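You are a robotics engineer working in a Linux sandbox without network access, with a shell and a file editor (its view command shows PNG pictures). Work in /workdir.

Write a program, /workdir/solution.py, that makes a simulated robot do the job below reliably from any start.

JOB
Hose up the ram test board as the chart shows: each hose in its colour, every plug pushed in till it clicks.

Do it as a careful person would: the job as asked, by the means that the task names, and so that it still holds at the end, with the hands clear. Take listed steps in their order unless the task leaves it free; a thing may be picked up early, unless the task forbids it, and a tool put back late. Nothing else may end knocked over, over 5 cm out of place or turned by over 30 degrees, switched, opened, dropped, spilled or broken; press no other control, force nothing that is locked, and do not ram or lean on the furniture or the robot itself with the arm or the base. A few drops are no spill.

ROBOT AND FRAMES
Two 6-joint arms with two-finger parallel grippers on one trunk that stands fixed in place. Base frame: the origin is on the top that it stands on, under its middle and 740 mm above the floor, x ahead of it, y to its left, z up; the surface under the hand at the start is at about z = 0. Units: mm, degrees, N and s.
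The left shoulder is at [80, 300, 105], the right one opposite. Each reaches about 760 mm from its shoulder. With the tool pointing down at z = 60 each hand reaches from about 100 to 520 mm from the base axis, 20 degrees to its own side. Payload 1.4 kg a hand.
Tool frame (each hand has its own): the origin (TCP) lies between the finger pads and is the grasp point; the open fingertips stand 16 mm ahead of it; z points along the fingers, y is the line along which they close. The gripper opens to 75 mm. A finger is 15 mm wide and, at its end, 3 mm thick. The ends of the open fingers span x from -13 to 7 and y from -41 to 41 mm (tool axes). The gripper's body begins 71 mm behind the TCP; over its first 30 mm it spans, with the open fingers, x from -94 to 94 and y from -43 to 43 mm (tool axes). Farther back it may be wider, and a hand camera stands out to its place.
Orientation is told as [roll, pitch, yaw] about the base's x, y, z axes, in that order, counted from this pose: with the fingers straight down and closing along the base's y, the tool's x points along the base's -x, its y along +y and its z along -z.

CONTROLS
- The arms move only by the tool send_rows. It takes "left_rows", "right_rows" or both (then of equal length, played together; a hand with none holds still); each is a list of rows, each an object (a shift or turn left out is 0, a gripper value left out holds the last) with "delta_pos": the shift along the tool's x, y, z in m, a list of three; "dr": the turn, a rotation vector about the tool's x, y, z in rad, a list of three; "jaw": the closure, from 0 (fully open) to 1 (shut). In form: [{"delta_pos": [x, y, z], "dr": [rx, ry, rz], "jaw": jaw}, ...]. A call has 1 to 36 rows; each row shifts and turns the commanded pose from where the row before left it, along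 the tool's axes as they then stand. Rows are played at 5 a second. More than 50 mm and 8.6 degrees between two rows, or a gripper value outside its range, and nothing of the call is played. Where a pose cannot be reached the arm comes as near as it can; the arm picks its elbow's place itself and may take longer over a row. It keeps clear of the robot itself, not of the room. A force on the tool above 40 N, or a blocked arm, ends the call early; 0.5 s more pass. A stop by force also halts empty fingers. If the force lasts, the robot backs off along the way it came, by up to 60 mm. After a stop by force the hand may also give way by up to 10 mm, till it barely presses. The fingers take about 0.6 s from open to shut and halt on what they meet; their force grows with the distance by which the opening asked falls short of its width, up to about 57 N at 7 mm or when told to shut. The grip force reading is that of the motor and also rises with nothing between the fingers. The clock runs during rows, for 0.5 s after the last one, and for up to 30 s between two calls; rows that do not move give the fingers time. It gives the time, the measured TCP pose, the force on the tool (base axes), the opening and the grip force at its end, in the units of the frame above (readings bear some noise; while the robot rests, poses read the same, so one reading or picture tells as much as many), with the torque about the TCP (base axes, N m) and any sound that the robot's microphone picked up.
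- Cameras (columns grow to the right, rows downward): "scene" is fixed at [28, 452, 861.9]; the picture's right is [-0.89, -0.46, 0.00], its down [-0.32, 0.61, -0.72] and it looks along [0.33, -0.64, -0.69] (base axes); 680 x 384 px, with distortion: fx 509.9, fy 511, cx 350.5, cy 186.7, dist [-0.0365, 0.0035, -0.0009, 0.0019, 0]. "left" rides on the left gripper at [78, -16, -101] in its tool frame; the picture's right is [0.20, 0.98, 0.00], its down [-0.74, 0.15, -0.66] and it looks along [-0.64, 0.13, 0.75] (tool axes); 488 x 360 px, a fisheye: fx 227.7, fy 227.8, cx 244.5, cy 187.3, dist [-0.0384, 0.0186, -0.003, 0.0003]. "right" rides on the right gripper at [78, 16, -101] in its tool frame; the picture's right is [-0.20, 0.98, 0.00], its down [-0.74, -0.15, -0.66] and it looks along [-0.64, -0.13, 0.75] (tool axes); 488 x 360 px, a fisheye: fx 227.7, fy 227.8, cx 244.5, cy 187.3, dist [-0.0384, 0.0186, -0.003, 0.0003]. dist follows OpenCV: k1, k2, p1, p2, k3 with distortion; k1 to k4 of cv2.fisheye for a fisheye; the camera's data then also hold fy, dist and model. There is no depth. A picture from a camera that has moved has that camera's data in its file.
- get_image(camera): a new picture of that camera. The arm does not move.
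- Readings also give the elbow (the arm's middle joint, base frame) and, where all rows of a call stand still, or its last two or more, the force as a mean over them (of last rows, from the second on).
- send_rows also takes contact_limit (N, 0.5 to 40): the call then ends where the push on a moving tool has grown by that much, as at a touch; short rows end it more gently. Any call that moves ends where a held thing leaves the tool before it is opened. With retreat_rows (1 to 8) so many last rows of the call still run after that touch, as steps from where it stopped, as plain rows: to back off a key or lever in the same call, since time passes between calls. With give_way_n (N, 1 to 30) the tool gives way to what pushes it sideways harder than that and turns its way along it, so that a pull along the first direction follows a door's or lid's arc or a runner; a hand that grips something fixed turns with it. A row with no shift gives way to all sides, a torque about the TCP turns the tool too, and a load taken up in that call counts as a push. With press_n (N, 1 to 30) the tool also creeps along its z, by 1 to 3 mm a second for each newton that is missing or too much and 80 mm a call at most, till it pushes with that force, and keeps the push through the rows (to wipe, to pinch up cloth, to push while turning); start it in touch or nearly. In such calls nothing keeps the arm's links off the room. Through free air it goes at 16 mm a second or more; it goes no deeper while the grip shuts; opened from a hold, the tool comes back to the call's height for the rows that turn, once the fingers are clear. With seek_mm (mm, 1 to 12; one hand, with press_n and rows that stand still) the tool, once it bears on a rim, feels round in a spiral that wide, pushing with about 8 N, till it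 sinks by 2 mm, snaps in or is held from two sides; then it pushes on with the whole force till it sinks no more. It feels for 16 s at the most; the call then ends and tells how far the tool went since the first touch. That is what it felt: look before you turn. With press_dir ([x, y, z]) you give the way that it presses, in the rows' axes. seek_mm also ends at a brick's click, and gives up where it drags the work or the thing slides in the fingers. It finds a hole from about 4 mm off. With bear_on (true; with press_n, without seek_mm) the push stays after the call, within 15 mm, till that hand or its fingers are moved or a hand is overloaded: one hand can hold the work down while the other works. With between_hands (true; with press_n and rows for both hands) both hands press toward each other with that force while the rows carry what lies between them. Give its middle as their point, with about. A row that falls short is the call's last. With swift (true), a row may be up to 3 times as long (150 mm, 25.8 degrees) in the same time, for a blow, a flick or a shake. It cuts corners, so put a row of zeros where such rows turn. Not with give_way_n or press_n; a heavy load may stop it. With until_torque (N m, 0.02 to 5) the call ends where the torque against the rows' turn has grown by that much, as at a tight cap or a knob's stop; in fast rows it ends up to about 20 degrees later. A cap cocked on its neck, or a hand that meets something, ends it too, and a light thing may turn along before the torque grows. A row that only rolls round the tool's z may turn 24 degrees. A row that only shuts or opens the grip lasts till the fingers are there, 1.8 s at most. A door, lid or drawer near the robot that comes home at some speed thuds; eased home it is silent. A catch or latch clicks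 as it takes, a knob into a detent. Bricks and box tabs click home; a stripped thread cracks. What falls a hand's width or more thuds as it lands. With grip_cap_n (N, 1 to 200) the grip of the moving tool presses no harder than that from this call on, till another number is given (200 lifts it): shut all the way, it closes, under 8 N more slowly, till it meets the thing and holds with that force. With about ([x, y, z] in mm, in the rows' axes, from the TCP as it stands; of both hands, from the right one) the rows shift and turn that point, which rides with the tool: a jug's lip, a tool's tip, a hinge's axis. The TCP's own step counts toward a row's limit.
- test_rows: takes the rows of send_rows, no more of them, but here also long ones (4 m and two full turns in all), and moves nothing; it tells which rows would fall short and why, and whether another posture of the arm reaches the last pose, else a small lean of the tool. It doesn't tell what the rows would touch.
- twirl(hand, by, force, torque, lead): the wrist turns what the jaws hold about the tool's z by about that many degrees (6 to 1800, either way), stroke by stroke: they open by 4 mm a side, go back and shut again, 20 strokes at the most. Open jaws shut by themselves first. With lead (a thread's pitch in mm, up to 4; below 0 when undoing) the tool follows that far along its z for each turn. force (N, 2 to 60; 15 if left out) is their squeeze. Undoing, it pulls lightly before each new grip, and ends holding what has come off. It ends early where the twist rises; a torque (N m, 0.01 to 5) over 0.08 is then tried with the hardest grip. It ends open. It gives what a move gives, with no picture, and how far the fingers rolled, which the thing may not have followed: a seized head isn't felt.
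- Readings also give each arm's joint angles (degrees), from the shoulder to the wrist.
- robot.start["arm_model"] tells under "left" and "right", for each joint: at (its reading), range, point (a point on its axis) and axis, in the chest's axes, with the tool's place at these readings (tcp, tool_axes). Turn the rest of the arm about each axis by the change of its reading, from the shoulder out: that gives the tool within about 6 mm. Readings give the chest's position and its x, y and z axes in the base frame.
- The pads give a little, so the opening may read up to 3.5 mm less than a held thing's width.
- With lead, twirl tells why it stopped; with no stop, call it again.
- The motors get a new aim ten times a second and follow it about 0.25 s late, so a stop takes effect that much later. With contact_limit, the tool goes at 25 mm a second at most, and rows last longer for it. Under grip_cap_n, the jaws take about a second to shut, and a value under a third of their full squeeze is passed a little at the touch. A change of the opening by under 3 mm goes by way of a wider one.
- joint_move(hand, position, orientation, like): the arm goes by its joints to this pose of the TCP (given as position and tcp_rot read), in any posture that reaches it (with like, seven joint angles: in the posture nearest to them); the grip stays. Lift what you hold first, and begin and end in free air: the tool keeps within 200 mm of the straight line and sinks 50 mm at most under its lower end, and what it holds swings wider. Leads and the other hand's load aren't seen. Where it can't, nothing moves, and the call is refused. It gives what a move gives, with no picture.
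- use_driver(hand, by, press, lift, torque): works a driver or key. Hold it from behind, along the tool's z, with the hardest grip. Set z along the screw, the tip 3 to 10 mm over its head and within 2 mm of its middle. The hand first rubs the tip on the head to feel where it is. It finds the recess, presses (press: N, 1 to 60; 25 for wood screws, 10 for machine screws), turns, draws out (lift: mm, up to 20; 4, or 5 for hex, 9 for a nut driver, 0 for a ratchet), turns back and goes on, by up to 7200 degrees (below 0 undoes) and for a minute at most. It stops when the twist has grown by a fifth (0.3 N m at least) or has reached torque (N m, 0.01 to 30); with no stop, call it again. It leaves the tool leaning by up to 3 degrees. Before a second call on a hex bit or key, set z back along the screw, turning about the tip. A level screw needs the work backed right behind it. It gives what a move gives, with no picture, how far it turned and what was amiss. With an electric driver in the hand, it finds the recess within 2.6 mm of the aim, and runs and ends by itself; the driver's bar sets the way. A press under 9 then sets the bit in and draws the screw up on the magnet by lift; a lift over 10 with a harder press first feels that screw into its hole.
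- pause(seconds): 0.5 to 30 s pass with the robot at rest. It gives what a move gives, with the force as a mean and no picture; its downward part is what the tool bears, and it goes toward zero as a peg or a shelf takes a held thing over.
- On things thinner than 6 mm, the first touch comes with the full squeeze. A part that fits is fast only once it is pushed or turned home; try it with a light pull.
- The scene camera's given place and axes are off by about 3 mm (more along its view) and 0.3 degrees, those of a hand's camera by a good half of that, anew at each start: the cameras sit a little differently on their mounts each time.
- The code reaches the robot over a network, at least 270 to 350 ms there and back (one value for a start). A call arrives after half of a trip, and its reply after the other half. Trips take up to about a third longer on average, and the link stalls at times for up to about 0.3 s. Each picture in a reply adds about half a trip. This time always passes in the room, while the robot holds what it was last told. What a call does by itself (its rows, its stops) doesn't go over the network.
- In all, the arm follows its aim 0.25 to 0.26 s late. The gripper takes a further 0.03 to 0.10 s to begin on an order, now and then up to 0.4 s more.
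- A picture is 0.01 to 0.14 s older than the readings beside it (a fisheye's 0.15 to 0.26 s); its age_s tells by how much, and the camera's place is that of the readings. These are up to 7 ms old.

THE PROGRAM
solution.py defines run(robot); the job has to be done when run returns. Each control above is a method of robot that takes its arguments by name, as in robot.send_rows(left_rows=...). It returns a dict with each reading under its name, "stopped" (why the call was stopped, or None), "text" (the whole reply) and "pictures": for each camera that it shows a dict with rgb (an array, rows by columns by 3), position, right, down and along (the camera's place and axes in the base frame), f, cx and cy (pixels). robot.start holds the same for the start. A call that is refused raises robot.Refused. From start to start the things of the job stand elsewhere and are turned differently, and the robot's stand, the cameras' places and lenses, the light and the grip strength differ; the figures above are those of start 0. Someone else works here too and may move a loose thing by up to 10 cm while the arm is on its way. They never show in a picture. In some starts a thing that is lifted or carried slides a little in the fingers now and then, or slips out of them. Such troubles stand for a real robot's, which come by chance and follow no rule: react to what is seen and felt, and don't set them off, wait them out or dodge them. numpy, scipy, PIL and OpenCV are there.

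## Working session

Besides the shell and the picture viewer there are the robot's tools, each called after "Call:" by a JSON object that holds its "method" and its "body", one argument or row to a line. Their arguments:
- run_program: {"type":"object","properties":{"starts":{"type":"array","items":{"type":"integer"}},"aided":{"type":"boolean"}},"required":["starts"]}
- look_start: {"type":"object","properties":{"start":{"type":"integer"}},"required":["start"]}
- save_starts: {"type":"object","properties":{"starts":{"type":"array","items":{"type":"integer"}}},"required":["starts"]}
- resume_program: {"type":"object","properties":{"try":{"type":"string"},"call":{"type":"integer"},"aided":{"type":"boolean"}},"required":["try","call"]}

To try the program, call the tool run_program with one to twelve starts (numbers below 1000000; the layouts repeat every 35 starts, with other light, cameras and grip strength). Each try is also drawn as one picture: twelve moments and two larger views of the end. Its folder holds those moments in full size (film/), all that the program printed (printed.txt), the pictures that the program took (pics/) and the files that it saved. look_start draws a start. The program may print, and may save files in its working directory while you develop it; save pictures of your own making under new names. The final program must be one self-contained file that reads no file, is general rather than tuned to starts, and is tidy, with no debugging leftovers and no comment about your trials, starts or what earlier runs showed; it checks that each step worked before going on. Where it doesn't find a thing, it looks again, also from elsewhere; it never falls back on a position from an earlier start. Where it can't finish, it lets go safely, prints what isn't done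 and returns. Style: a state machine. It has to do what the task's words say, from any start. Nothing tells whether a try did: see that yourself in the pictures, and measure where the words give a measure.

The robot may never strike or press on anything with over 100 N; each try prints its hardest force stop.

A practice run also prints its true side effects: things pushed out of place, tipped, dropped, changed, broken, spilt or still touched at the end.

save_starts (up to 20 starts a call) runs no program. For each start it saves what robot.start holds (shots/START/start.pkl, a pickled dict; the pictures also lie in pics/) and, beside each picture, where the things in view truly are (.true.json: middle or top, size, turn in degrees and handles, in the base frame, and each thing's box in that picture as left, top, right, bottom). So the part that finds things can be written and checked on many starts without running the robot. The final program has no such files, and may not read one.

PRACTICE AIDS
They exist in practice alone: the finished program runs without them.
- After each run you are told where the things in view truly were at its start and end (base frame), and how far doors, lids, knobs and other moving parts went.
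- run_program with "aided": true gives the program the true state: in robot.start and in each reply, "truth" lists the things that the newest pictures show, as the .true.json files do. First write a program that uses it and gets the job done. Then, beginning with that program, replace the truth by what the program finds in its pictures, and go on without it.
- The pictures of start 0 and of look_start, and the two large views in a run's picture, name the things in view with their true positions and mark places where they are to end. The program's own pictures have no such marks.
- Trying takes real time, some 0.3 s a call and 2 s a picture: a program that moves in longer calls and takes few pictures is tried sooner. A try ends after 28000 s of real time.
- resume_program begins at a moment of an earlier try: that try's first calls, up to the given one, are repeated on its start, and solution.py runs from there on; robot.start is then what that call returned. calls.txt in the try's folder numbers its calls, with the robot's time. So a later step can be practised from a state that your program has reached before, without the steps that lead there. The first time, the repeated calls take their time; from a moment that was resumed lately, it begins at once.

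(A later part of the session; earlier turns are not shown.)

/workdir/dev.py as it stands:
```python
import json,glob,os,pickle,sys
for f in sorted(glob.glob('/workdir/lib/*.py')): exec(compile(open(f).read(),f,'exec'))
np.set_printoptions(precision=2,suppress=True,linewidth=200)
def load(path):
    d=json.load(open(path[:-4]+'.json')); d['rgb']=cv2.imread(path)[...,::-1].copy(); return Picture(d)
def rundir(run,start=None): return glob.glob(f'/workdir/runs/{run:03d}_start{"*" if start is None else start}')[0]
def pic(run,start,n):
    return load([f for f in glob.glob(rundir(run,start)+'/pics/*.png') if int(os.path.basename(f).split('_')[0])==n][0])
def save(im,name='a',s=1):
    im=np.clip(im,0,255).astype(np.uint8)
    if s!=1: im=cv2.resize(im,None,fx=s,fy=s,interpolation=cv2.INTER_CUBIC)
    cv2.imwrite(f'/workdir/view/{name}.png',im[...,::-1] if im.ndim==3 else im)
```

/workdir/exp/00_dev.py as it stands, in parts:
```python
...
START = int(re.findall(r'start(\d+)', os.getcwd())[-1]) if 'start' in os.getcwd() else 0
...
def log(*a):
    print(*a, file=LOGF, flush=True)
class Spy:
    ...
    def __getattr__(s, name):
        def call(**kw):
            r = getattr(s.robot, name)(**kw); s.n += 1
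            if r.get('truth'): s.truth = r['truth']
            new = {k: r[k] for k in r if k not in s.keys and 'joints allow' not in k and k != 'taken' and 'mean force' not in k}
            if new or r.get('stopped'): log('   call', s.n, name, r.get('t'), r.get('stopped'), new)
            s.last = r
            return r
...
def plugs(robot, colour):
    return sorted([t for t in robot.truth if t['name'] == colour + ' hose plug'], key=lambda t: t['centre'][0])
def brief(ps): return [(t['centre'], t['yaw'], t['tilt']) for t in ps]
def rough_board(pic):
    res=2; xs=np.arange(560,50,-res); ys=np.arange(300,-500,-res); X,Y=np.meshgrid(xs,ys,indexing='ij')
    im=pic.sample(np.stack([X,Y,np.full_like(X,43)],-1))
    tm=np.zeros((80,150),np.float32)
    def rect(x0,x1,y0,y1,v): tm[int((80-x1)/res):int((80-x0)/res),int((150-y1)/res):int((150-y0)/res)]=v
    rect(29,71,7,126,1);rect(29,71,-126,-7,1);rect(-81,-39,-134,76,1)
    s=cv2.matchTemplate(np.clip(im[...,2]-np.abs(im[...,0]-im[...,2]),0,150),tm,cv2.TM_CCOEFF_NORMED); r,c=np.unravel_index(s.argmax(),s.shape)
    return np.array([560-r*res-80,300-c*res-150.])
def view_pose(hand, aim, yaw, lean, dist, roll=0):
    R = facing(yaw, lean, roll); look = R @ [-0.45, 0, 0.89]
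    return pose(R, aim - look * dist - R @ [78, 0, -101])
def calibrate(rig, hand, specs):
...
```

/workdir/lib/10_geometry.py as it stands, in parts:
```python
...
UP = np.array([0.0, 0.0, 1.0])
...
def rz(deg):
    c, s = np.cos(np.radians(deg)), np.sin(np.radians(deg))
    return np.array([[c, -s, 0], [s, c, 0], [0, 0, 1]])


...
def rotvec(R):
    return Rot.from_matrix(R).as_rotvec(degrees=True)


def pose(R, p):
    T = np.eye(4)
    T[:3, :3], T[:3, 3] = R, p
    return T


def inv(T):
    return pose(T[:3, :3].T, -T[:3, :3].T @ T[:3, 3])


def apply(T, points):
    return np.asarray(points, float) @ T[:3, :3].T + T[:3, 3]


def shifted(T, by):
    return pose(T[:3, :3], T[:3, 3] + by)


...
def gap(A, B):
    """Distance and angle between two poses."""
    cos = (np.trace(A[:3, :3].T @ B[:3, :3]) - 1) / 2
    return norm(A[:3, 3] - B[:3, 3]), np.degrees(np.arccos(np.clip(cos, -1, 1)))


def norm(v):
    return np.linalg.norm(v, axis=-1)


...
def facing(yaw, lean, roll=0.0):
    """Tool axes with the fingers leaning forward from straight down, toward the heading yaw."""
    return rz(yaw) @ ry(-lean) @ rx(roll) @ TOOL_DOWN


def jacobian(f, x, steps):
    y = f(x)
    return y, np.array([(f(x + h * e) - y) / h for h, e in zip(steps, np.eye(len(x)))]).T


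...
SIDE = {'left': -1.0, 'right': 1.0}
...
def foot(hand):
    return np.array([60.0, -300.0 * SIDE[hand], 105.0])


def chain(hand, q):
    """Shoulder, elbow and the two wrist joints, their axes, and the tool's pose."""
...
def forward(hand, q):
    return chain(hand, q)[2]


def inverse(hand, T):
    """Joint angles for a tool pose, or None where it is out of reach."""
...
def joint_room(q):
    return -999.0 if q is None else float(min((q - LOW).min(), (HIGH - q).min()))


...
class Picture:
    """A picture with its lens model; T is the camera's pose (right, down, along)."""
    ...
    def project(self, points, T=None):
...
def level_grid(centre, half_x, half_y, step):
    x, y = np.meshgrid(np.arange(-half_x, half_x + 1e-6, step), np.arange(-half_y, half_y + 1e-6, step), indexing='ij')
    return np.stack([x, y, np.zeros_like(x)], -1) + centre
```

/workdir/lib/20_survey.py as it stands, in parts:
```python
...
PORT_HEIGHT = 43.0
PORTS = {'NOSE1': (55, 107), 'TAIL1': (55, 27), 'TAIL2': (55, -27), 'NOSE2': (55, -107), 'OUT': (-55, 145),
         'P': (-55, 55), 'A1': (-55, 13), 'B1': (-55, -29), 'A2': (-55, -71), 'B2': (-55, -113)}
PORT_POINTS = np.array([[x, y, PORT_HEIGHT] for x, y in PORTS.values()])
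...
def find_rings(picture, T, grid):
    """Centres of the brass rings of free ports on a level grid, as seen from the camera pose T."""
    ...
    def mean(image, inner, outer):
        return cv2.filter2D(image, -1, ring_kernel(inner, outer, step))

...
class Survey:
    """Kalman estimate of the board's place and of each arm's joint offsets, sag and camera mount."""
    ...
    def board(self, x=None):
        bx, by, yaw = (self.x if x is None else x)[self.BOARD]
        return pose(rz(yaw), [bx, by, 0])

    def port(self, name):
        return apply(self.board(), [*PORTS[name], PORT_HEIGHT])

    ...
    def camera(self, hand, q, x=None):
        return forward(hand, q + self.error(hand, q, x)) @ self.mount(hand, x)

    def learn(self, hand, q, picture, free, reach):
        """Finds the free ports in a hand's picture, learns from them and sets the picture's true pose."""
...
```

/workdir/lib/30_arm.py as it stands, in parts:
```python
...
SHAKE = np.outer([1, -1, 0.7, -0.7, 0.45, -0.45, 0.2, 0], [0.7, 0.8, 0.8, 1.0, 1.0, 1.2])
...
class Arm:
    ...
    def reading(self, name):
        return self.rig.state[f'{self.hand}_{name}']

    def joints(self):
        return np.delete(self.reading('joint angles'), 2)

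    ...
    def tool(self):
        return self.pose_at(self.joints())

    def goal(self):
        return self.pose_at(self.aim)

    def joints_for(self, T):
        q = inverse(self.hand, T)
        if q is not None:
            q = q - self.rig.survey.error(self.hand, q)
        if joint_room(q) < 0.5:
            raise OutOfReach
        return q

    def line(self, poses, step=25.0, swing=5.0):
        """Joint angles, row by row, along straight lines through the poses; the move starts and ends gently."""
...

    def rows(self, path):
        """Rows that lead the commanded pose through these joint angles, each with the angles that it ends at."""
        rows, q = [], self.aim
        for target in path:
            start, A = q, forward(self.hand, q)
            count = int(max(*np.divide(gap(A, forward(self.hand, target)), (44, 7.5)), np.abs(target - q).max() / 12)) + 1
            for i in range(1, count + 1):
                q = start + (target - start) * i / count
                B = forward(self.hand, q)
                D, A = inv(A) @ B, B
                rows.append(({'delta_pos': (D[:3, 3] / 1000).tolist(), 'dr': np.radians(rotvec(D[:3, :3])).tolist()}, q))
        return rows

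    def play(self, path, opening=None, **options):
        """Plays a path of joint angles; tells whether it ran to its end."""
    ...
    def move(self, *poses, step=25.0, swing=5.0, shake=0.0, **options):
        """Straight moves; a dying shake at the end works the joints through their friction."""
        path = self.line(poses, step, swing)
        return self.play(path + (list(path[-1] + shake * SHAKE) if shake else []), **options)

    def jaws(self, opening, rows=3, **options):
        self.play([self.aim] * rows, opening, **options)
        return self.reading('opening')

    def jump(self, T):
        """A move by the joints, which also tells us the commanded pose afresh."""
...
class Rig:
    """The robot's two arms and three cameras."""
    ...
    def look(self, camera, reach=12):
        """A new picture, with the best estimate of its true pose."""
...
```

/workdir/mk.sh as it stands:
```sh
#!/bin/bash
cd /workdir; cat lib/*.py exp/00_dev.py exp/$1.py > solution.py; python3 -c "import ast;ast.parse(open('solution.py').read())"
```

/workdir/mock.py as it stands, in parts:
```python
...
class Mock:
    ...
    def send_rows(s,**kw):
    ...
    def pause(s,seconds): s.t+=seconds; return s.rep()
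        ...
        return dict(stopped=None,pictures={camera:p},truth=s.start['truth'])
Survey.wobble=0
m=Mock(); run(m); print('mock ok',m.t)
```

View /workdir/view/a.png

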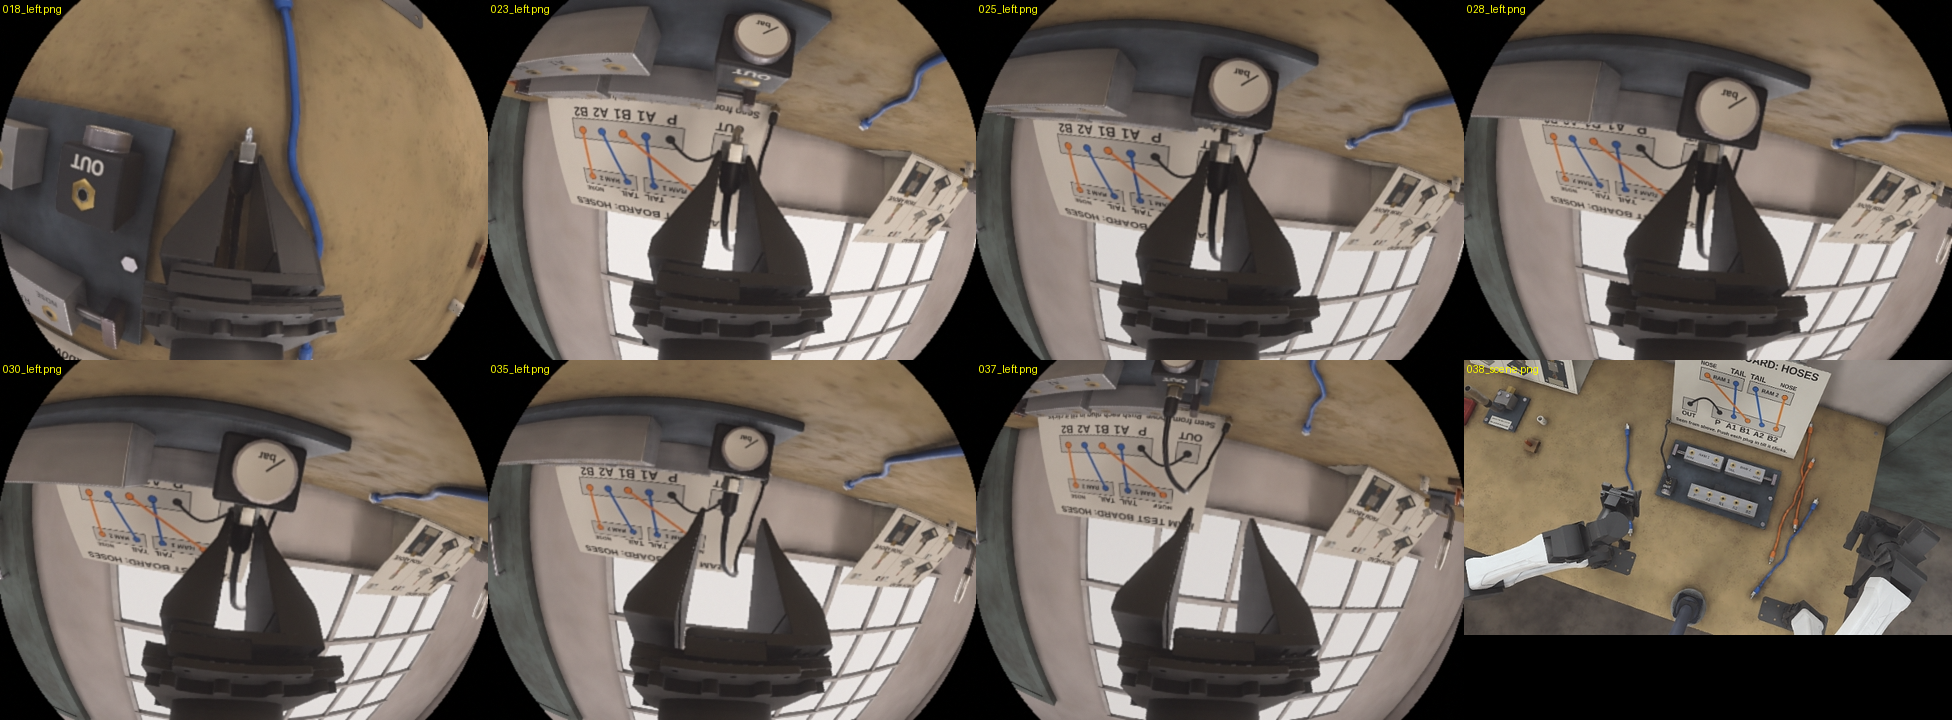

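```bash
cd /workdir; cat > k2.py <<'E'
from dev import *
BOARDS={'c':(385,30),'29':(242,-22),'7':(230,-120),'28':(228,-166),'8':(284,-169),'18':(340,-226),'0':(385,-270),'4':(383,-70),'16':(338,-122)}
def seg(p,a,b):
    t=np.clip((p-a)@(b-a)/((b-a)@(b-a)),0,1); return norm(p-a-t*(b-a))
def ok(h,T,B):
    q=inverse(h,T)
    if joint_room(q)<4: return False
    J,_,_=chain(h,q)
    pts=[(apply(T,[78,16*SIDE[h],-101]),18),(apply(T,[0,0,-100]),50),(apply(T,[0,0,-150]),35),(apply(T,[-80,0,-166]),35),(J[2],40)]
    for p,r in pts:
        if np.hypot(*p[:2])<r+(55 if p[2]<90 else 30): return False
        for g in SIDE:
            if seg(p,foot(g)*[1,1,0],foot(g))<r+45: return False
        if seg(p,J[0],J[1])<r+33: return False
        if p[0]+r>B[0]+(150 if B[0]>260 else 95)+p[2]*.3: return False
    return True
def ranges(v):
    out=[];
    for a in v:
        if out and a-out[-1][1]<=10: out[-1][1]=a
        else: out.append([a,a])
    return ','.join(f'{a}..{b}' for a,b in out) or '-'
for n,B in BOARDS.items():
  for th in (55,35):
    for h in SIDE:
        print(n,th,h[0],end=' ')
        for name in ('OUT','P','NOSE1','B1','TAIL2','A2','NOSE2','B2'):
            p=np.r_[np.add(B,PORTS[name]),60]
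            print(name,ranges([y for y in range(-180,180,10) if all(ok(h,pose(facing(y,th),p+UP*z-facing(y,th)[:,2]*8),B) for z in (0,40))]),end=' | ')
        print()
E
python3 k2.py
```

```text
c 55 l OUT -100..50 | P -120..40 | NOSE1 -100..50 | B1 -120..30 | TAIL2 -110..30 | A2 -130..20 | NOSE2 -110..20 | B2 -130..20 | 
c 55 r OUT 0..120 | P -20..130 | NOSE1 0..100 | B1 -30..120 | TAIL2 -30..110 | A2 -30..120 | NOSE2 -40..100 | B2 -40..120 | 
c 35 l OUT -120..70 | P -130..50 | NOSE1 -100..60 | B1 -130..30 | TAIL2 -110..30 | A2 -130..30 | NOSE2 -100..10 | B2 -130..20 | 
c 35 r OUT 20..100 | P -20..130 | NOSE1 30..70 | B1 -30..130 | TAIL2 -30..110 | A2 -40..130 | NOSE2 -50..110 | B2 -50..130 | 
29 55 l OUT -120..10 | P -140..-20 | NOSE1 -100..40 | B1 -150..-40,0..10 | TAIL2 -100..20 | A2 -150..0 | NOSE2 -100..10 | B2 -150..0 | 
29 55 r OUT 0..150 | P -10..-10,40..150 | NOSE1 -20..100 | B1 10..140 | TAIL2 -30..100 | A2 -10..130 | NOSE2 -40..100 | B2 -10..120 | 
29 35 l OUT -140..30 | P -160..30 | NOSE1 -120..50 | B1 -160..20 | TAIL2 -120..20 | A2 -150..10 | NOSE2 -120..10 | B2 -150..0 | 
29 35 r OUT 0..150 | P -20..160 | NOSE1 -20..120 | B1 -30..160 | TAIL2 -40..120 | A2 -30..150 | NOSE2 -60..120 | B2 -40..140 | 
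7 55 l OUT -140..-30 | P -150..-50,0..0 | NOSE1 -100..20 | B1 -150..0 | TAIL2 -100..10 | A2 -150..-10 | NOSE2 -100..-10 | B2 -140..-20 | 
7 55 r OUT -10..-10,40..150 | P 10..140 | NOSE1 -30..100 | B1 -10..30,80..120 | TAIL2 -40..100 | A2 -10..0,80..90 | NOSE2 -50..90 | B2 - | 
7 35 l OUT -160..30 | P -160..10 | NOSE1 -120..30 | B1 -150..0 | TAIL2 -120..0 | A2 -140..-10 | NOSE2 -90..-40 | B2 -120..-30 | 
7 35 r OUT -20..160 | P -30..160 | NOSE1 -40..120 | B1 -30..40,80..140 | TAIL2 -60..120 | A2 -30..20,80..120 | NOSE2 -70..110 | B2 -30..-10,70..90 | 
28 55 l OUT -150..-40 | P -150..-50,-30..0 | NOSE1 -100..20 | B1 -150..-10 | TAIL2 -100..0 | A2 -140..-20 | NOSE2 -100..-30 | B2 -130..-50 | 
28 55 r OUT 30..150 | P -10..130 | NOSE1 -30..100 | B1 0..0,90..90 | TAIL2 -50..100 | A2 - | NOSE2 -60..80 | B2 - | 
28 35 l OUT -160..20 | P -150..0 | NOSE1 -120..20 | B1 -140..-10 | TAIL2 -110..-20 | A2 -120..-40 | NOSE2 - | B2 - | 
28 35 r OUT -20..-10,10..160 | P -30..150 | NOSE1 -40..120 | B1 -30..20,80..120 | TAIL2 -70..120 | A2 -30..-20,70..90 | NOSE2 -80..100 | B2 - | 
8 55 l OUT -140..20 | P -140..10 | NOSE1 -130..20 | B1 -140..-10 | TAIL2 -120..0 | A2 -130..-20 | NOSE2 -100..-30 | B2 -120..-30 | 
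8 55 r OUT -20..140 | P -20..120 | NOSE1 -40..120 | B1 -30..20,50..100 | TAIL2 -60..100 | A2 -40..-10,50..80 | NOSE2 -70..80 | B2 -50..-30,40..60 | 
8 35 l OUT -150..20 | P -140..10 | NOSE1 -130..20 | B1 -130..-20 | TAIL2 -90..-30 | A2 -100..-40 | NOSE2 - | B2 - | 
8 35 r OUT -30..150 | P -40..140 | NOSE1 -50..130 | B1 -60..30,50..120 | TAIL2 -70..110 | A2 -60..10,50..100 | NOSE2 -90..100 | B2 -70..-10,40..90 | 
18 55 l OUT -130..10 | P -130..0 | NOSE1 -120..10 | B1 -120..-20 | TAIL2 -90..-30 | A2 -100..-40 | NOSE2 - | B2 -80..-60 | 
18 55 r OUT -30..120 | P -40..100 | NOSE1 -50..110 | B1 -60..80 | TAIL2 -70..90 | A2 -70..70 | NOSE2 -80..70 | B2 -80..60 | 
18 35 l OUT -140..20 | P -120..-10 | NOSE1 -100..0 | B1 - | TAIL2 - | A2 - | NOSE2 - | B2 - | 
18 35 r OUT -50..140 | P -60..120 | NOSE1 -60..110 | B1 -80..100 | TAIL2 -80..100 | A2 -90..90 | NOSE2 -100..80 | B2 -100..80 | 
0 55 l OUT -130..10 | P -120..-10 | NOSE1 -100..0 | B1 -90..-40 | TAIL2 - | A2 - | NOSE2 - | B2 - | 
0 55 r OUT -50..110 | P -60..90 | NOSE1 -60..100 | B1 -70..70 | TAIL2 -80..80 | A2 -80..70 | NOSE2 -90..70 | B2 -90..60 | 
0 35 l OUT -120..10 | P -80..-50 | NOSE1 - | B1 - | TAIL2 - | A2 - | NOSE2 - | B2 - | 
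0 35 r OUT -60..120 | P -80..110 | NOSE1 -60..100 | B1 -90..90 | TAIL2 -90..90 | A2 -100..80 | NOSE2 -100..70 | B2 -110..80 | 
4 55 l OUT -120..40 | P -130..30 | NOSE1 -110..40 | B1 -130..20 | TAIL2 -110..20 | A2 -130..10 | NOSE2 -100..-10 | B2 -120..0 | 
4 55 r OUT -20..130 | P -30..120 | NOSE1 -30..110 | B1 -40..110 | TAIL2 -50..100 | A2 -50..110 | NOSE2 -60..90 | B2 -50..100 | 
4 35 l OUT -130..50 | P -130..30 | NOSE1 -110..40 | B1 -130..10 | TAIL2 -90..0 | A2 -120..0 | NOSE2 - | B2 -100..-20 | 
4 35 r OUT -20..130 | P -40..130 | NOSE1 -20..100 | B1 -50..130 | TAIL2 -50..110 | A2 -60..120 | NOSE2 -70..100 | B2 -70..120 | 
16 55 l OUT -130..30 | P -130..20 | NOSE1 -120..30 | B1 -130..10 | TAIL2 -110..10 | A2 -130..0 | NOSE2 -100..-20 | B2 -120..-10 | 
16 55 r OUT -20..130 | P -30..120 | NOSE1 -30..120 | B1 -40..110 | TAIL2 -50..100 | A2 -50..100 | NOSE2 -70..90 | B2 -50..90 | 
16 35 l OUT -140..40 | P -140..20 | NOSE1 -120..30 | B1 -130..0 | TAIL2 -90..-20 | A2 -110..-20 | NOSE2 - | B2 -90..-50 | 
16 35 r OUT -30..140 | P -40..140 | NOSE1 -40..120 | B1 -60..130 | TAIL2 -60..110 | A2 -70..120 | NOSE2 -80..100 | B2 -70..110 | 
```

```bash
cd /workdir; cat > t8.py <<'E'
from dev import *
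import dev
from scipy.optimize import least_squares
for st in (31,25):
    L=pickle.load(open(f'runs/006_start{st}/log.pkl','rb')); B=L[0]
    d=pickle.load(open(f'shots/{st}/start.pkl','rb'))
    S=Survey({h:inv(forward(h,np.delete(d[h+'_joint angles'],2)))@Picture(d['pictures'][h]).T for h in SIDE}); S.x[:2]=B[:2]; n={'left':0,'right':0}; O=[]
    for e in L[1:]:
        if e['tag']!='img': continue
        h=e['h']; p=Picture(e['r']['pictures'][h]); q=inverse(h,p.T@inv(S.mounts[h]))
        k=S.learn(h,q,p,np.ones(10,bool),50 if n[h]<2 else 14); n[h]+=k>0
        if k:
            r=find_rings(p,p.T,apply(S.board(),level_grid(UP*PORT_HEIGHT,75,165,1.0))); dd=norm(apply(S.board(),PORT_POINTS)[:,None]-r); ok=dd.min(1)<2.5
            O.append((h,q,p,ok,p.project(r[dd.argmin(1)[ok]])))
    x0=Survey(S.mounts); sig=np.r_[np.sqrt(np.diag(x0.P)),5,np.ones(30)*.7]; sig[:3]=100; sig[3:7]*=5
    def f(v):
        P=PORT_POINTS+UP*v[31]+v[32:].reshape(10,3)
        return np.concatenate([(p.project(apply(S.board(v),P[ok]),S.camera(h,q,v))-uv).ravel()/.6 for h,q,p,ok,uv in O]+[(v-np.r_[S.x[:3],x0.x[3:],np.zeros(31)])/sig])
    r=least_squares(f,np.r_[S.x,np.zeros(31)],x_scale=sig); v=r.x; C=np.linalg.inv(r.jac.T@r.jac)
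    print(st,r.fun.std(),'board',v[:3],'z',43+v[31],np.sqrt(C[31,31]),'sag',v[3:7],np.sqrt(np.diag(C))[3:7]); print(v[32:].reshape(10,3).T); print(v[7:19],v[19:31])
E
python3 t8.py
```

```text
31 0.9933959342191243 board [ 379.41 -118.78   -0.19] z 39.344095900476326 0.8465191384163052 sag [0.11 0.15 0.33 1.38] [0.01 0.05 0.08 0.21]
[[-0.04  0.02 -0.1   0.19  0.09  0.02 -0.05 -0.11  0.02 -0.03]
 [ 0.17 -0.04 -0.1  -0.06  0.61 -0.   -0.12 -0.14 -0.17 -0.16]
 [-0.97 -1.25 -1.34 -1.77  1.28  1.1   0.96  0.88  0.63  0.4 ]]
[ 0.33 -0.63  0.    0.04  0.23 -0.17 -0.03  0.33  0.27 -0.01  3.35  2.61] [-0.75 -0.67  0.13  0.5  -2.08 -1.4  -0.2  -0.04  0.03 -1.99 -0.49  0.42]
25 0.8252663845420221 board [ 342.31 -112.81    1.35] z 39.515971195684045 0.7837694448885268 sag [0.04 0.19 0.06 0.75] [0.01 0.04 0.07 0.21]
[[ 0.24  0.25  0.19  0.15 -0.18 -0.13 -0.18 -0.23 -0.03 -0.07]
 [ 0.55  0.07 -0.16 -0.52  0.95  0.3  -0.04 -0.2  -0.38 -0.57]
 [-0.73 -0.7  -0.7  -0.59  0.33  0.38  0.43  0.53  0.47  0.5 ]]
[-0.66  0.38 -0.87  0.27  2.03 -1.46 -0.16 -0.01  0.1  -1.4  -1.21  0.17] [ 1.66  0.12 -0.71 -3.23  0.44 -1.44 -0.27  0.02 -0.01  0.09  2.82 -0.88]
```

```bash
cd /workdir; python3 - <<'E'
s=open('exp/00_dev.py').read()
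s=s.replace("""new = {k: r[k] for k in r if k not in s.keys and 'joints allow' not in k and k != 'taken' and 'mean force' not in k}""",
"""new = {k: r[k] for k in r if k not in s.keys and 'joints allow' not in k and k != 'taken' and 'mean force' not in k and 'stop' not in k}""")
s=s.replace("r.get('stopped'), new)","(r.get('stopped') or '')[:75], new)")
s+='''
def both(rig, paths, **options):
    rows = {h: rig.arms[h].rows(p) for h, p in paths.items()}
    n = max(len(r) for r in rows.values())
    for r in rows.values(): r += [({}, r[-1][1])] * (n - len(r))
    for i in range(0, n, 36):
        rig.state = rig.robot.send_rows(**{h + '_rows': [x for x, _ in r[i:i + 36]] for h, r in rows.items()}, **options)
        for h, r in rows.items(): rig.arms[h].aim = r[i:i + 36][-1][1]
def geo_jac(hand, q):
    T = forward(hand, q)
    f = lambda v: (lambda U: np.r_[U[:3, 3] / 1000, np.radians(rotvec(U[:3, :3] @ T[:3, :3].T))])(forward(hand, v))
    return np.degrees(jacobian(f, q, [.01] * 6)[1])
'''
open('exp/00_dev.py','w').write(s)
E
cat > exp/e2.py <<'E'

def run(robot):
    robot = Spy(robot); rig = Rig(robot); L, R = rig.arms['left'], rig.arms['right']; S = rig.survey
    park = {'left': pose(facing(0, 30), [300, 330, 170]), 'right': pose(facing(0, 30), [300, -380, 170])}
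    R.jump(park['right']); L.jump(park['left'])
    S.x[:2] = rough_board(rig.look('scene'))
    specs = [(0, 0, 10, 230), (30, -40, 25, 220), (0, 50, 15, 200), (0, 0, 40, 230), (0, 30, 40, 330)]
    calibrate(rig, 'left', specs); L.jump(park['left']); calibrate(rig, 'right', specs); R.jump(park['right'])
    def rep(tag, A): log(tag, rig.state['t'], 'tool', A.tool()[:3, 3], 'dq', A.joints() - A.aim, 'F', np.array(A.reading('force')), A.reading('opening'))
    if START < 35:
        L.jump(pose(facing(0, 0), [330, 130, 110])); R.jump(view_pose('right', np.array([340, 130, 190.]), 90, 62, 260)); rig.look('right'); L.jaws(14); rig.look('right')
        R.jump(park['right']); L.jump(pose(facing(-90, 0), [330, 130, 110])); R.jump(view_pose('right', np.array([330, 130, 190.]), 90, 62, 280)); rig.look('right'); L.jaws(75); rig.look('right')
        R.jump(park['right'])
    robot.truth = robot.start['truth']
    t = plugs(robot, 'black'); c = np.array(t[0]['centre']); yaw = t[0]['yaw'] + 90
    c = c + rz(yaw) @ [55, 0, 0]; c[2] = 0
    G = pose(facing(yaw, 0), c + UP * 16)
    L.jump(shifted(G, UP * 70)); L.move(shifted(G, UP * 15), opening=26, shake=1); rep('pre', L)
    L.move(shifted(G, -UP * 2), step=5, shake=.4); rep('down', L)
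    L.jaws(0); rep('shut', L); rig.look('left')
    L.move(shifted(G, UP * 70), pose(facing(-10, 30), [260, 200, 280]), pose(facing(-45, 30), [170, 90, 320]), shake=.5); rep('lift', L)
    def watch(colour, n):
        rig.look('scene'); out = []
        for i in range(n):
            r = robot.pause(seconds=.55); out.append((r['t'], min(plugs(robot, colour), key=lambda t: t['centre'][2])))
        log([(t, p['centre'], p['tilt']) for t, p in out]); return np.mean([p['centre'] for t, p in out[-4:]], 0)
    def take(A, yaw, n):
        c = watch('black', n)
        Rt = facing(yaw, 55); G = pose(Rt, c + UP * 9 - Rt @ [-3, 0, 5]); H = inv(G) @ pose(facing(yaw, 0), c - UP * 21)
        A.jump(G @ pose(np.eye(3), [0, 0, -90])); rig.look(A.hand); rig.look('left' if A is R else 'right')
        A.move(G, opening=40, shake=1); rep('at', A); rig.look(A.hand); rig.look('left' if A is R else 'right')
        A.jaws(0); rep('took', A); rig.look(A.hand); log(brief(plugs(robot, 'black')))
        return H
    H = {'right': take(R, 45, 10)}
    L.jaws(50); L.move(L.goal() @ pose(np.eye(3), [0, 0, -40]), pose(facing(-20, 40), [220, 260, 330]))
    R.move(pose(facing(45, 55), [200, -80, 330]), shake=.5)
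    H['left'] = take(L, -45, 8)
    def at(h, port, yaw, d, tilt=-2): return pose(facing(yaw, tilt), S.port(port) + d) @ inv(H[h])
    def insert(A, port, yaw):
        h = A.hand
        A.move(at(h, port, yaw, UP * 30), shake=1); rig.look(h); rig.look('left' if A is R else 'right'); log('hover', brief(plugs(robot, 'black')), S.port(port))
        A.move(at(h, port, yaw, UP * 6), step=10, shake=.5); rep('hover6', A)
        T0 = A.tool(); down = (T0[:3, :3].T @ -UP).tolist()
        rig.state = robot.send_rows(**{h + '_rows': [{}] * 3}, press_n=15, press_dir=down, seek_mm=6); A.aim = A.joints(); rep('seek', A)
        log('turned', rotvec(T0[:3, :3].T @ A.tool()[:3, :3])); rig.look(h); log(brief(plugs(robot, 'black')))
        if START < 35:
            q0 = A.aim; D = []
            for j in range(6):
                for sgn in (1, -1):
                    A.play([q0 + sgn * np.eye(6)[j] * [1.5, 2, 2, 5, 5, 5][j]] * 3)
                    tau = geo_jac(h, A.joints()).T @ np.r_[A.reading('force'), A.reading('moment')]; D.append(np.r_[A.aim - A.joints(), tau])
            D = np.array(D); log('K', [np.polyfit(np.radians(D[:, j]), D[:, 6 + j], 1)[0].round(1) for j in range(6)]); A.play([q0] * 2)
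        A.jaws(25); A.move(A.goal() @ pose(np.eye(3), [0, 0, -50])); A.move(shifted(A.goal(), [-20, -70 * SIDE[h], 80])); rig.look(h)
    both(rig, {'left': L.line([at('left', 'OUT', -40, [-30, 20, 90])]), 'right': R.line([at('right', 'P', 40, [-10, 0, 120])])})
    insert(R, 'P', 40); insert(L, 'OUT', -40)
    rig.look('scene'); log(brief(plugs(robot, 'black')))
E
./mk.sh e2; python3 - <<'E'
s=open('/workdir/mock.py').read()
s=s.replace("Survey.wobble=0","""Survey.wobble=0
if len(sys.argv)>2:
    run.__globals__['plugs']=lambda r,c,f=plugs,n=[0]: (n.__setitem__(0,n[0]+1) or f(r,c)) if n[0]<1 else [dict(centre=eval(sys.argv[2]),tilt=0,yaw=0)]""")
open('/workdir/mock.py','w').write(s)
E
python3 mock.py 3 '[260,0,140]'
```

```text
Traceback (most recent call last):
  File "/workdir/mock.py", line 36, in <module>
    m=Mock(); run(m); print('mock ok',m.t)
              ~~~^^^
  File "/workdir/solution.py", line 538, in run
    L.move(shifted(G, UP * 70), pose(facing(-10, 30), [260, 200, 280]), pose(facing(-45, 30), [170, 90, 320]), shake=.5); rep('lift', L)
    ~~~~~~^^^^^^^^^^^^^^^^^^^^^^^^^^^^^^^^^^^^^^^^^^^^^^^^^^^^^^^^^^^^^^^^^^^^^^^^^^^^^^^^^^^^^^^^^^^^^^^^^^^^^^^^^^^^^^
  File "/workdir/solution.py", line 426, in move
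    path = self.line(poses, step, swing)
  File "/workdir/solution.py", line 394, in line
    path.append(self.joints_for(between(poses[i - 1], poses[i], (s - ends[i - 1]) / (ends[i] - ends[i - 1]))))
                ~~~~~~~~~~~~~~~^^^^^^^^^^^^^^^^^^^^^^^^^^^^^^^^^^^^^^^^^^^^^^^^^^^^^^^^^^^^^^^^^^^^^^^^^^^^^^
  File "/workdir/solution.py", line 382, in joints_for
    raise OutOfReach
<run_path>.OutOfReach
```

```bash
cd /workdir; cat > k3.py <<'E'
from dev import *
for p in ([260,200,280],[170,90,320],[200,-80,330],[220,260,330]):
  for h,yaw in (('left',-45),('left',-10),('right',45)):
    print(p,h,yaw,[l for l in range(0,100,5) if joint_room(inverse(h,pose(facing(yaw,l),p)))>4])
E
python3 k3.py
```

```text
[260, 200, 280] left -45 [35, 40, 45, 50, 55, 60, 65, 70, 75, 80, 85, 90, 95]
[260, 200, 280] left -10 [35, 40, 45, 50, 55, 60, 65, 70, 75, 80, 85, 90, 95]
[260, 200, 280] right 45 [55, 60, 65, 70, 75, 80, 85, 90, 95]
[170, 90, 320] left -45 [40, 45, 50, 55, 60, 65, 70, 75, 80, 85, 90, 95]
[170, 90, 320] left -10 []
[170, 90, 320] right 45 [45, 50, 55, 60, 65, 70, 75, 80, 85, 90, 95]
[200, -80, 330] left -45 [45, 50, 55, 60, 65, 70, 75, 80, 85, 90, 95]
[200, -80, 330] left -10 [75, 80, 85, 90, 95]
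[200, -80, 330] right 45 [40, 45, 50, 55, 60, 65, 70, 75, 80, 85, 90, 95]
[220, 260, 330] left -45 []
[220, 260, 330] left -10 [50, 55, 60, 65, 70, 75, 80, 85]
[220, 260, 330] right 45 [75, 80, 85, 90, 95]
```

```bash
cd /workdir; python3 - <<'E'
s=open('lib/30_arm.py').read()
s=s.replace('''    def rows(self, path):''','''    def sweep(self, targets, step=25.0, swing=5.0):
        """Joint angles, row by row, along straight lines in joint space; the move starts and ends gently."""
        knots = np.concatenate([[self.aim]] + [np.linspace(a, b, 5)[1:] for a, b in zip([self.aim] + targets, targets)])
        poses = [forward(self.hand, q) for q in knots]
        ends = np.cumsum([0] + [max(np.divide(gap(a, b), (step, swing)).max(), 1e-3) for a, b in zip(poses, poses[1:])])
        count = int(np.ceil(ends[-1] * 1.25 + 0.5))
        t = np.arange(1, count + 1) / count
        return list(np.array([np.interp(ends[-1] * (t + t * t * (3 - 2 * t)) / 2, ends, k) for k in knots.T]).T)

    def glide(self, *poses, step=25.0, swing=5.0, shake=0.0, **options):
        path = self.sweep([self.joints_for(T) for T in poses], step, swing)
        return self.play(path + (list(path[-1] + shake * SHAKE) if shake else []), **options)

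    def rows(self, path):''')
open('lib/30_arm.py','w').write(s)
s=open('exp/e2.py').read()
s=s.replace("L.move(shifted(G, UP * 70), pose(facing(-10, 30), [260, 200, 280]), pose(facing(-45, 30), [170, 90, 320]), shake=.5)","L.glide(shifted(G, UP * 70), pose(facing(-45, 50), [175, 90, 290]))")
s=s.replace("L.move(L.goal() @ pose(np.eye(3), [0, 0, -40]), pose(facing(-20, 40), [220, 260, 330]))","L.glide(L.goal() @ pose(np.eye(3), [0, 0, -40]), pose(facing(-20, 50), [260, 260, 260]))")
s=s.replace("R.move(pose(facing(45, 55), [200, -80, 330]), shake=.5)","R.glide(pose(facing(45, 55), [200, -80, 330]))")
open('exp/e2.py','w').write(s)
E
./mk.sh e2; python3 mock.py 3 '[260,0,140]';python3 mock.py 11 '[260,0,170]'
```

```text
 ** On entry to DLASCL parameter number  4 had an illegal value
 ** On entry to DLASCL parameter number  4 had an illegal value
 ** On entry to DLASCL parameter number  4 had an illegal value
 ** On entry to DLASCL parameter number  4 had an illegal value
 ** On entry to DLASCL parameter number  5 had an illegal value
 ** On entry to DLASCL parameter number  4 had an illegal value
mock ok 173.10000000000016
numpy/lib/_polynomial_impl.py:674: RuntimeWarning: invalid value encountered in divide
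  lhs /= scale
Traceback (most recent call last):
  File "/workdir/mock.py", line 36, in <module>
    m=Mock(); run(m); print('mock ok',m.t)
              ~~~^^^
  File "/workdir/solution.py", line 585, in run
    insert(R, 'P', 40); insert(L, 'OUT', -40)
    ~~~~~~^^^^^^^^^^^^
  File "/workdir/solution.py", line 582, in insert
    D = np.array(D); log('K', [np.polyfit(np.radians(D[:, j]), D[:, 6 + j], 1)[0].round(1) for j in range(6)]); A.play([q0] * 2)
                               ~~~~~~~~~~^^^^^^^^^^^^^^^^^^^^^^^^^^^^^^^^^^^^^
numpy.linalg.LinAlgError: SVD did not converge in Linear Least Squares
```

```bash
cd /workdir; python3 - <<'E'
s=open('exp/e2.py').read()
s=s.replace("log('K', [np.polyfit(np.radians(D[:, j]), D[:, 6 + j], 1)[0].round(1) for j in range(6)])","np.save('K' + h + '.npy', D)")
open('exp/e2.py','w').write(s)
E
./mk.sh e2; python3 mock.py 3 '[260,0,140]';python3 mock.py 46 '[260,0,170]'
```

```text
mock ok 173.1000000000002
mock ok 119.49999999999991
```

Call:
{"method": "run_program", "body": {
  "starts": [3,46],
  "aided": true
}}

```text
start 3: the program crashed; ended at 76 s after 55 calls; force stops 0; side effects: none; picture: runs/009_start3/film.png
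truly, at the start (base frame, mm): black air hose middle [456.0, 281.0, 5.0]; black hose plug middle [292.0, 260.0, 7.0], turned -84.0 degrees; black hose plug middle [621.0, 296.0, 7.0], turned -84.0 degrees; blue air hose middle [310.0, 309.0, 5.0]; blue hose plug middle [158.0, 244.0, 8.0], turned -67.0 degrees; blue hose plug middle [463.0, 373.0, 8.0], turned -67.0 degrees; orange air hose middle [374.0, -207.0, 6.0]; orange hose plug middle [209.0, -192.0, 7.0], turned -95.0 degrees; orange hose plug middle [537.0, -234.0, 8.0], turned -103.0 degrees; blue air hose middle [250.0, -229.0, 4.0]; blue hose plug middle [94.0, -173.0, 8.0], turned -111.0 degrees; blue hose plug middle [409.0, -276.0, 8.0], turned -103.0 degrees; orange air hose middle [489.0, -218.0, 5.0]; orange hose plug middle [324.0, -235.0, 8.0], turned 95.0 degrees; orange hose plug middle [654.0, -201.0, 8.0], turned 97.0 degrees; hose chart middle [629.0, 35.0, 133.0], turned -90.0 degrees
truly, at the end (base frame, mm): black air hose middle [456.0, 279.0, 5.0]; black hose plug middle [291.0, 255.0, 7.0], turned -84.0 degrees; black hose plug middle [621.0, 297.0, 7.0], turned -84.0 degrees; blue air hose middle [310.0, 309.0, 5.0]; blue hose plug middle [463.0, 373.0, 8.0], turned -67.0 degrees; orange air hose middle [374.0, -207.0, 6.0]; orange hose plug middle [209.0, -192.0, 7.0], turned -95.0 degrees; orange hose plug middle [537.0, -234.0, 8.0], turned -103.0 degrees; blue air hose middle [250.0, -229.0, 4.0]; blue hose plug middle [94.0, -173.0, 8.0], turned -111.0 degrees; blue hose plug middle [409.0, -276.0, 8.0], turned -103.0 degrees; orange air hose middle [489.0, -218.0, 5.0]; orange hose plug middle [324.0, -235.0, 8.0], turned 95.0 degrees; orange hose plug middle [654.0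, -201.0, 8.0], turned 97.0 degrees
Traceback (most recent call last):
  File "solution.py", line 564, in run
    H = {'right': take(R, 45, 10)}
                  ~~~~^^^^^^^^^^^
  File "solution.py", line 560, in take
    A.jump(G @ pose(np.eye(3), [0, 0, -90])); rig.look(A.hand); rig.look('left' if A is R else 'right')
    ~~~~~~^^^^^^^^^^^^^^^^^^^^^^^^^^^^^^^^^^
  File "solution.py", line 451, in jump
    self.rig.state = self.rig.robot.joint_move(hand=self.hand, position=T[:3, 3].tolist(),
                     ~~~~~~~~~~~~~~~~~~~~~~~~~^^^^^^^^^^^^^^^^^^^^^^^^^^^^^^^^^^^^^^^^^^^^
  File "solution.py", line 489, in call
    r = getattr(s.robot, name)(**kw); s.n += 1
Refused: it found no way there; nothing moved

start 46: the program crashed; ended at 94 s after 62 calls; force stops 0; side effects: none; picture: runs/009_start46/film.png
truly, at the start (base frame, mm): black air hose middle [316.0, 224.0, 5.0]; black hose plug middle [158.0, 175.0, 7.0], turned -74.0 degrees; black hose plug middle [476.0, 268.0, 7.0], turned -74.0 degrees; blue air hose middle [450.0, 301.0, 5.0]; blue hose plug middle [285.0, 299.0, 8.0], turned -89.0 degrees; blue hose plug middle [616.0, 303.0, 8.0], turned -89.0 degrees; orange air hose middle [498.0, -216.0, 5.0]; orange hose plug middle [333.0, -223.0, 8.0], turned -88.0 degrees; orange hose plug middle [664.0, -210.0, 8.0], turned -88.0 degrees; blue air hose middle [335.0, -238.0, 5.0]; blue hose plug middle [169.0, -235.0, 8.0], turned -91.0 degrees; blue hose plug middle [500.0, -241.0, 8.0], turned -91.0 degrees; orange air hose middle [522.0, -305.0, 5.0]; orange hose plug middle [356.0, -310.0, 8.0], turned -88.0 degrees; orange hose plug middle [688.0, -301.0, 8.0], turned -89.0 degrees; hose chart middle [629.0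, 35.0, 133.0], turned -90.0 degrees
truly, at the end (base frame, mm): black air hose middle [182.0, 92.0, 8.0]; black hose plug middle [61.0, 188.0, 8.0], turned 83.0 degrees; black hose plug middle [261.0, -51.0, 8.0], turned 35.0 degrees; blue air hose middle [450.0, 301.0, 5.0]; blue hose plug middle [285.0, 299.0, 8.0], turned -89.0 degrees; blue hose plug middle [616.0, 303.0, 8.0], turned -89.0 degrees; orange air hose middle [498.0, -216.0, 5.0]; orange hose plug middle [333.0, -223.0, 8.0], turned -88.0 degrees; orange hose plug middle [664.0, -210.0, 8.0], turned -88.0 degrees; blue air hose middle [335.0, -238.0, 5.0]; blue hose plug middle [169.0, -235.0, 8.0], turned -91.0 degrees; blue hose plug middle [500.0, -241.0, 8.0], turned -91.0 degrees; orange air hose middle [522.0, -305.0, 5.0]; orange hose plug middle [356.0, -310.0, 8.0], turned -88.0 degrees; orange hose plug middle [688.0, -301.0, 8.0], turned -89.0 degrees
Traceback (most recent call last):
  File "solution.py", line 567, in run
    H['left'] = take(L, -45, 8)
                ~~~~^^^^^^^^^^^
  File "solution.py", line 560, in take
    A.jump(G @ pose(np.eye(3), [0, 0, -90])); rig.look(A.hand); rig.look('left' if A is R else 'right')
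    ~~~~~~^^^^^^^^^^^^^^^^^^^^^^^^^^^^^^^^^^
  File "solution.py", line 448, in jump
    q = self.joints_for(T)
  File "solution.py", line 382, in joints_for
    raise OutOfReach
<run_path>.OutOfReach
```

```bash
cd /workdir; grep -v '^cal [a-z]* [0-3]' runs/009_start3/log.txt | cut -c1-200; grep -v '^cal [a-z]* [0-3]' runs/009_start46/log.txt | cut -c1-400; python3 mont.py 9:3:26-46+9:46:26-70 4
```

```text
cal left 4 4 [380.1  31.8  -0.1] [ 0.7 -1.  -0.   0.9  2.5  1. ] [-0.2  0.  -0.1  0.2  0.3  0.1]
cal right 4 4 [384.8  36.8   0.9] [ 0.8 -0.6 -0.7 -1.   0.2  2.1] [-0.1  0.   0.  -0.   0.2  0.1]
pre 49.7 tool [344.9 265.5  30.4] dq [0.1 0.1 0.1 0.3 0.2 0.2] F [0.  0.2 0.2] 25.8
down 53.2 tool [348.5 265.   20.7] dq [ 0.1 -0.8 -0.7  0.9  0.1  0.1] F [0.6 0.5 5.7] 25.8
shut 54.9 tool [347.9 268.4  21. ] dq [-0.2 -1.1 -0.4  0.8  0.7 -0.1] F [0.3 1.3 4.1] 0.0
lift 61.0 tool [174.4  88.2 289.7] dq [ 0.   0.7 -0.7  0.5 -0.4  0. ] F [ 1.1 -0.1  1. ] 0.0
[(62.9, [291.0, 255.0, 7.0], 91), (64.3, [291.0, 255.0, 7.0], 91), (65.7, [291.0, 255.0, 7.0], 91), (67.1, [291.0, 255.0, 7.0], 91), (68.5, [291.0, 255.0, 7.0], 91), (69.9, [291.0, 255.0, 7.0], 91), (
cal left 4 3 [385.2  27.5  -0.6] [ 1.1 -1.3  0.  -1.4  1.7  1.7] [-0.1 -0.  -0.   0.1  0.2  0.2]
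cal right 4 4 [393.5  36.1   1.2] [ 1.6 -1.  -0.9 -4.6 -0.1 -1.3] [-0.   0.1  0.   0.3  0.   0.1]
pre 34.8 tool [211.1 190.5  30.8] dq [-0.1  0.3 -0.1  0.1 -0.  -0. ] F [-0.8  1.7  0.4] 26.0
down 38.3 tool [213.  190.   16.6] dq [-0.2 -0.3 -0.5  0.3 -0.  -0.2] F [0.2 0.3 2.4] 26.0
shut 39.9 tool [212.6 190.6  16.4] dq [-0.2 -0.2 -0.5  0.4  0.1 -0.3] F [1.2 0.3 2.7] 4.6
lift 46.2 tool [174.1  90.8 284.4] dq [-0.1  0.4  0.4  0.6 -0.3  0.2] F [-0.8 -0.7  0.3] 4.6
[(48.2, [248.0, -29.0, 78.0], 9), (49.6, [284.0, 8.0, 77.0], 10), (51.1, [254.0, -12.0, 71.0], 6), (52.6, [238.0, -30.0, 72.0], 9), (54.0, [266.0, -2.0, 70.0], 7), (55.5, [268.0, 1.0, 70.0], 7), (57.0, [241.0, -24.0, 70.0], 8), (58.5, [256.0, -10.0, 68.0], 7), (60.0, [267.0, 1.0, 69.0], 7), (61.4, [247.0, -17.0, 68.0], 7)]
at 68.3 tool [249.3 -15.5  80.3] dq [-0.  -0.1 -0.2 -0.1 -0.1 -0.2] F [-0.3 -1.   0.9] 40.0
took 71.3 tool [248.7 -15.4  80. ] dq [ 0.1 -0.1 -0.2  0.  -0.1 -0.2] F [-0.2 -0.8  0.8] 0.0
[([150.0, 105.0, 238.0], -151.0, 38), ([259.0, -8.0, 69.0], -120.0, 7)]
[(83.2, [61.0, 188.0, 8.0], 90), (84.7, [61.0, 188.0, 8.0], 90), (86.2, [61.0, 188.0, 8.0], 90), (87.6, [61.0, 188.0, 8.0], 90), (89.0, [61.0, 188.0, 8.0], 90), (90.5, [61.0, 188.0, 8.0], 90), (92.0, [61.0, 188.0, 8.0], 90), (93.5, [61.0, 188.0, 8.0], 90)]
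```

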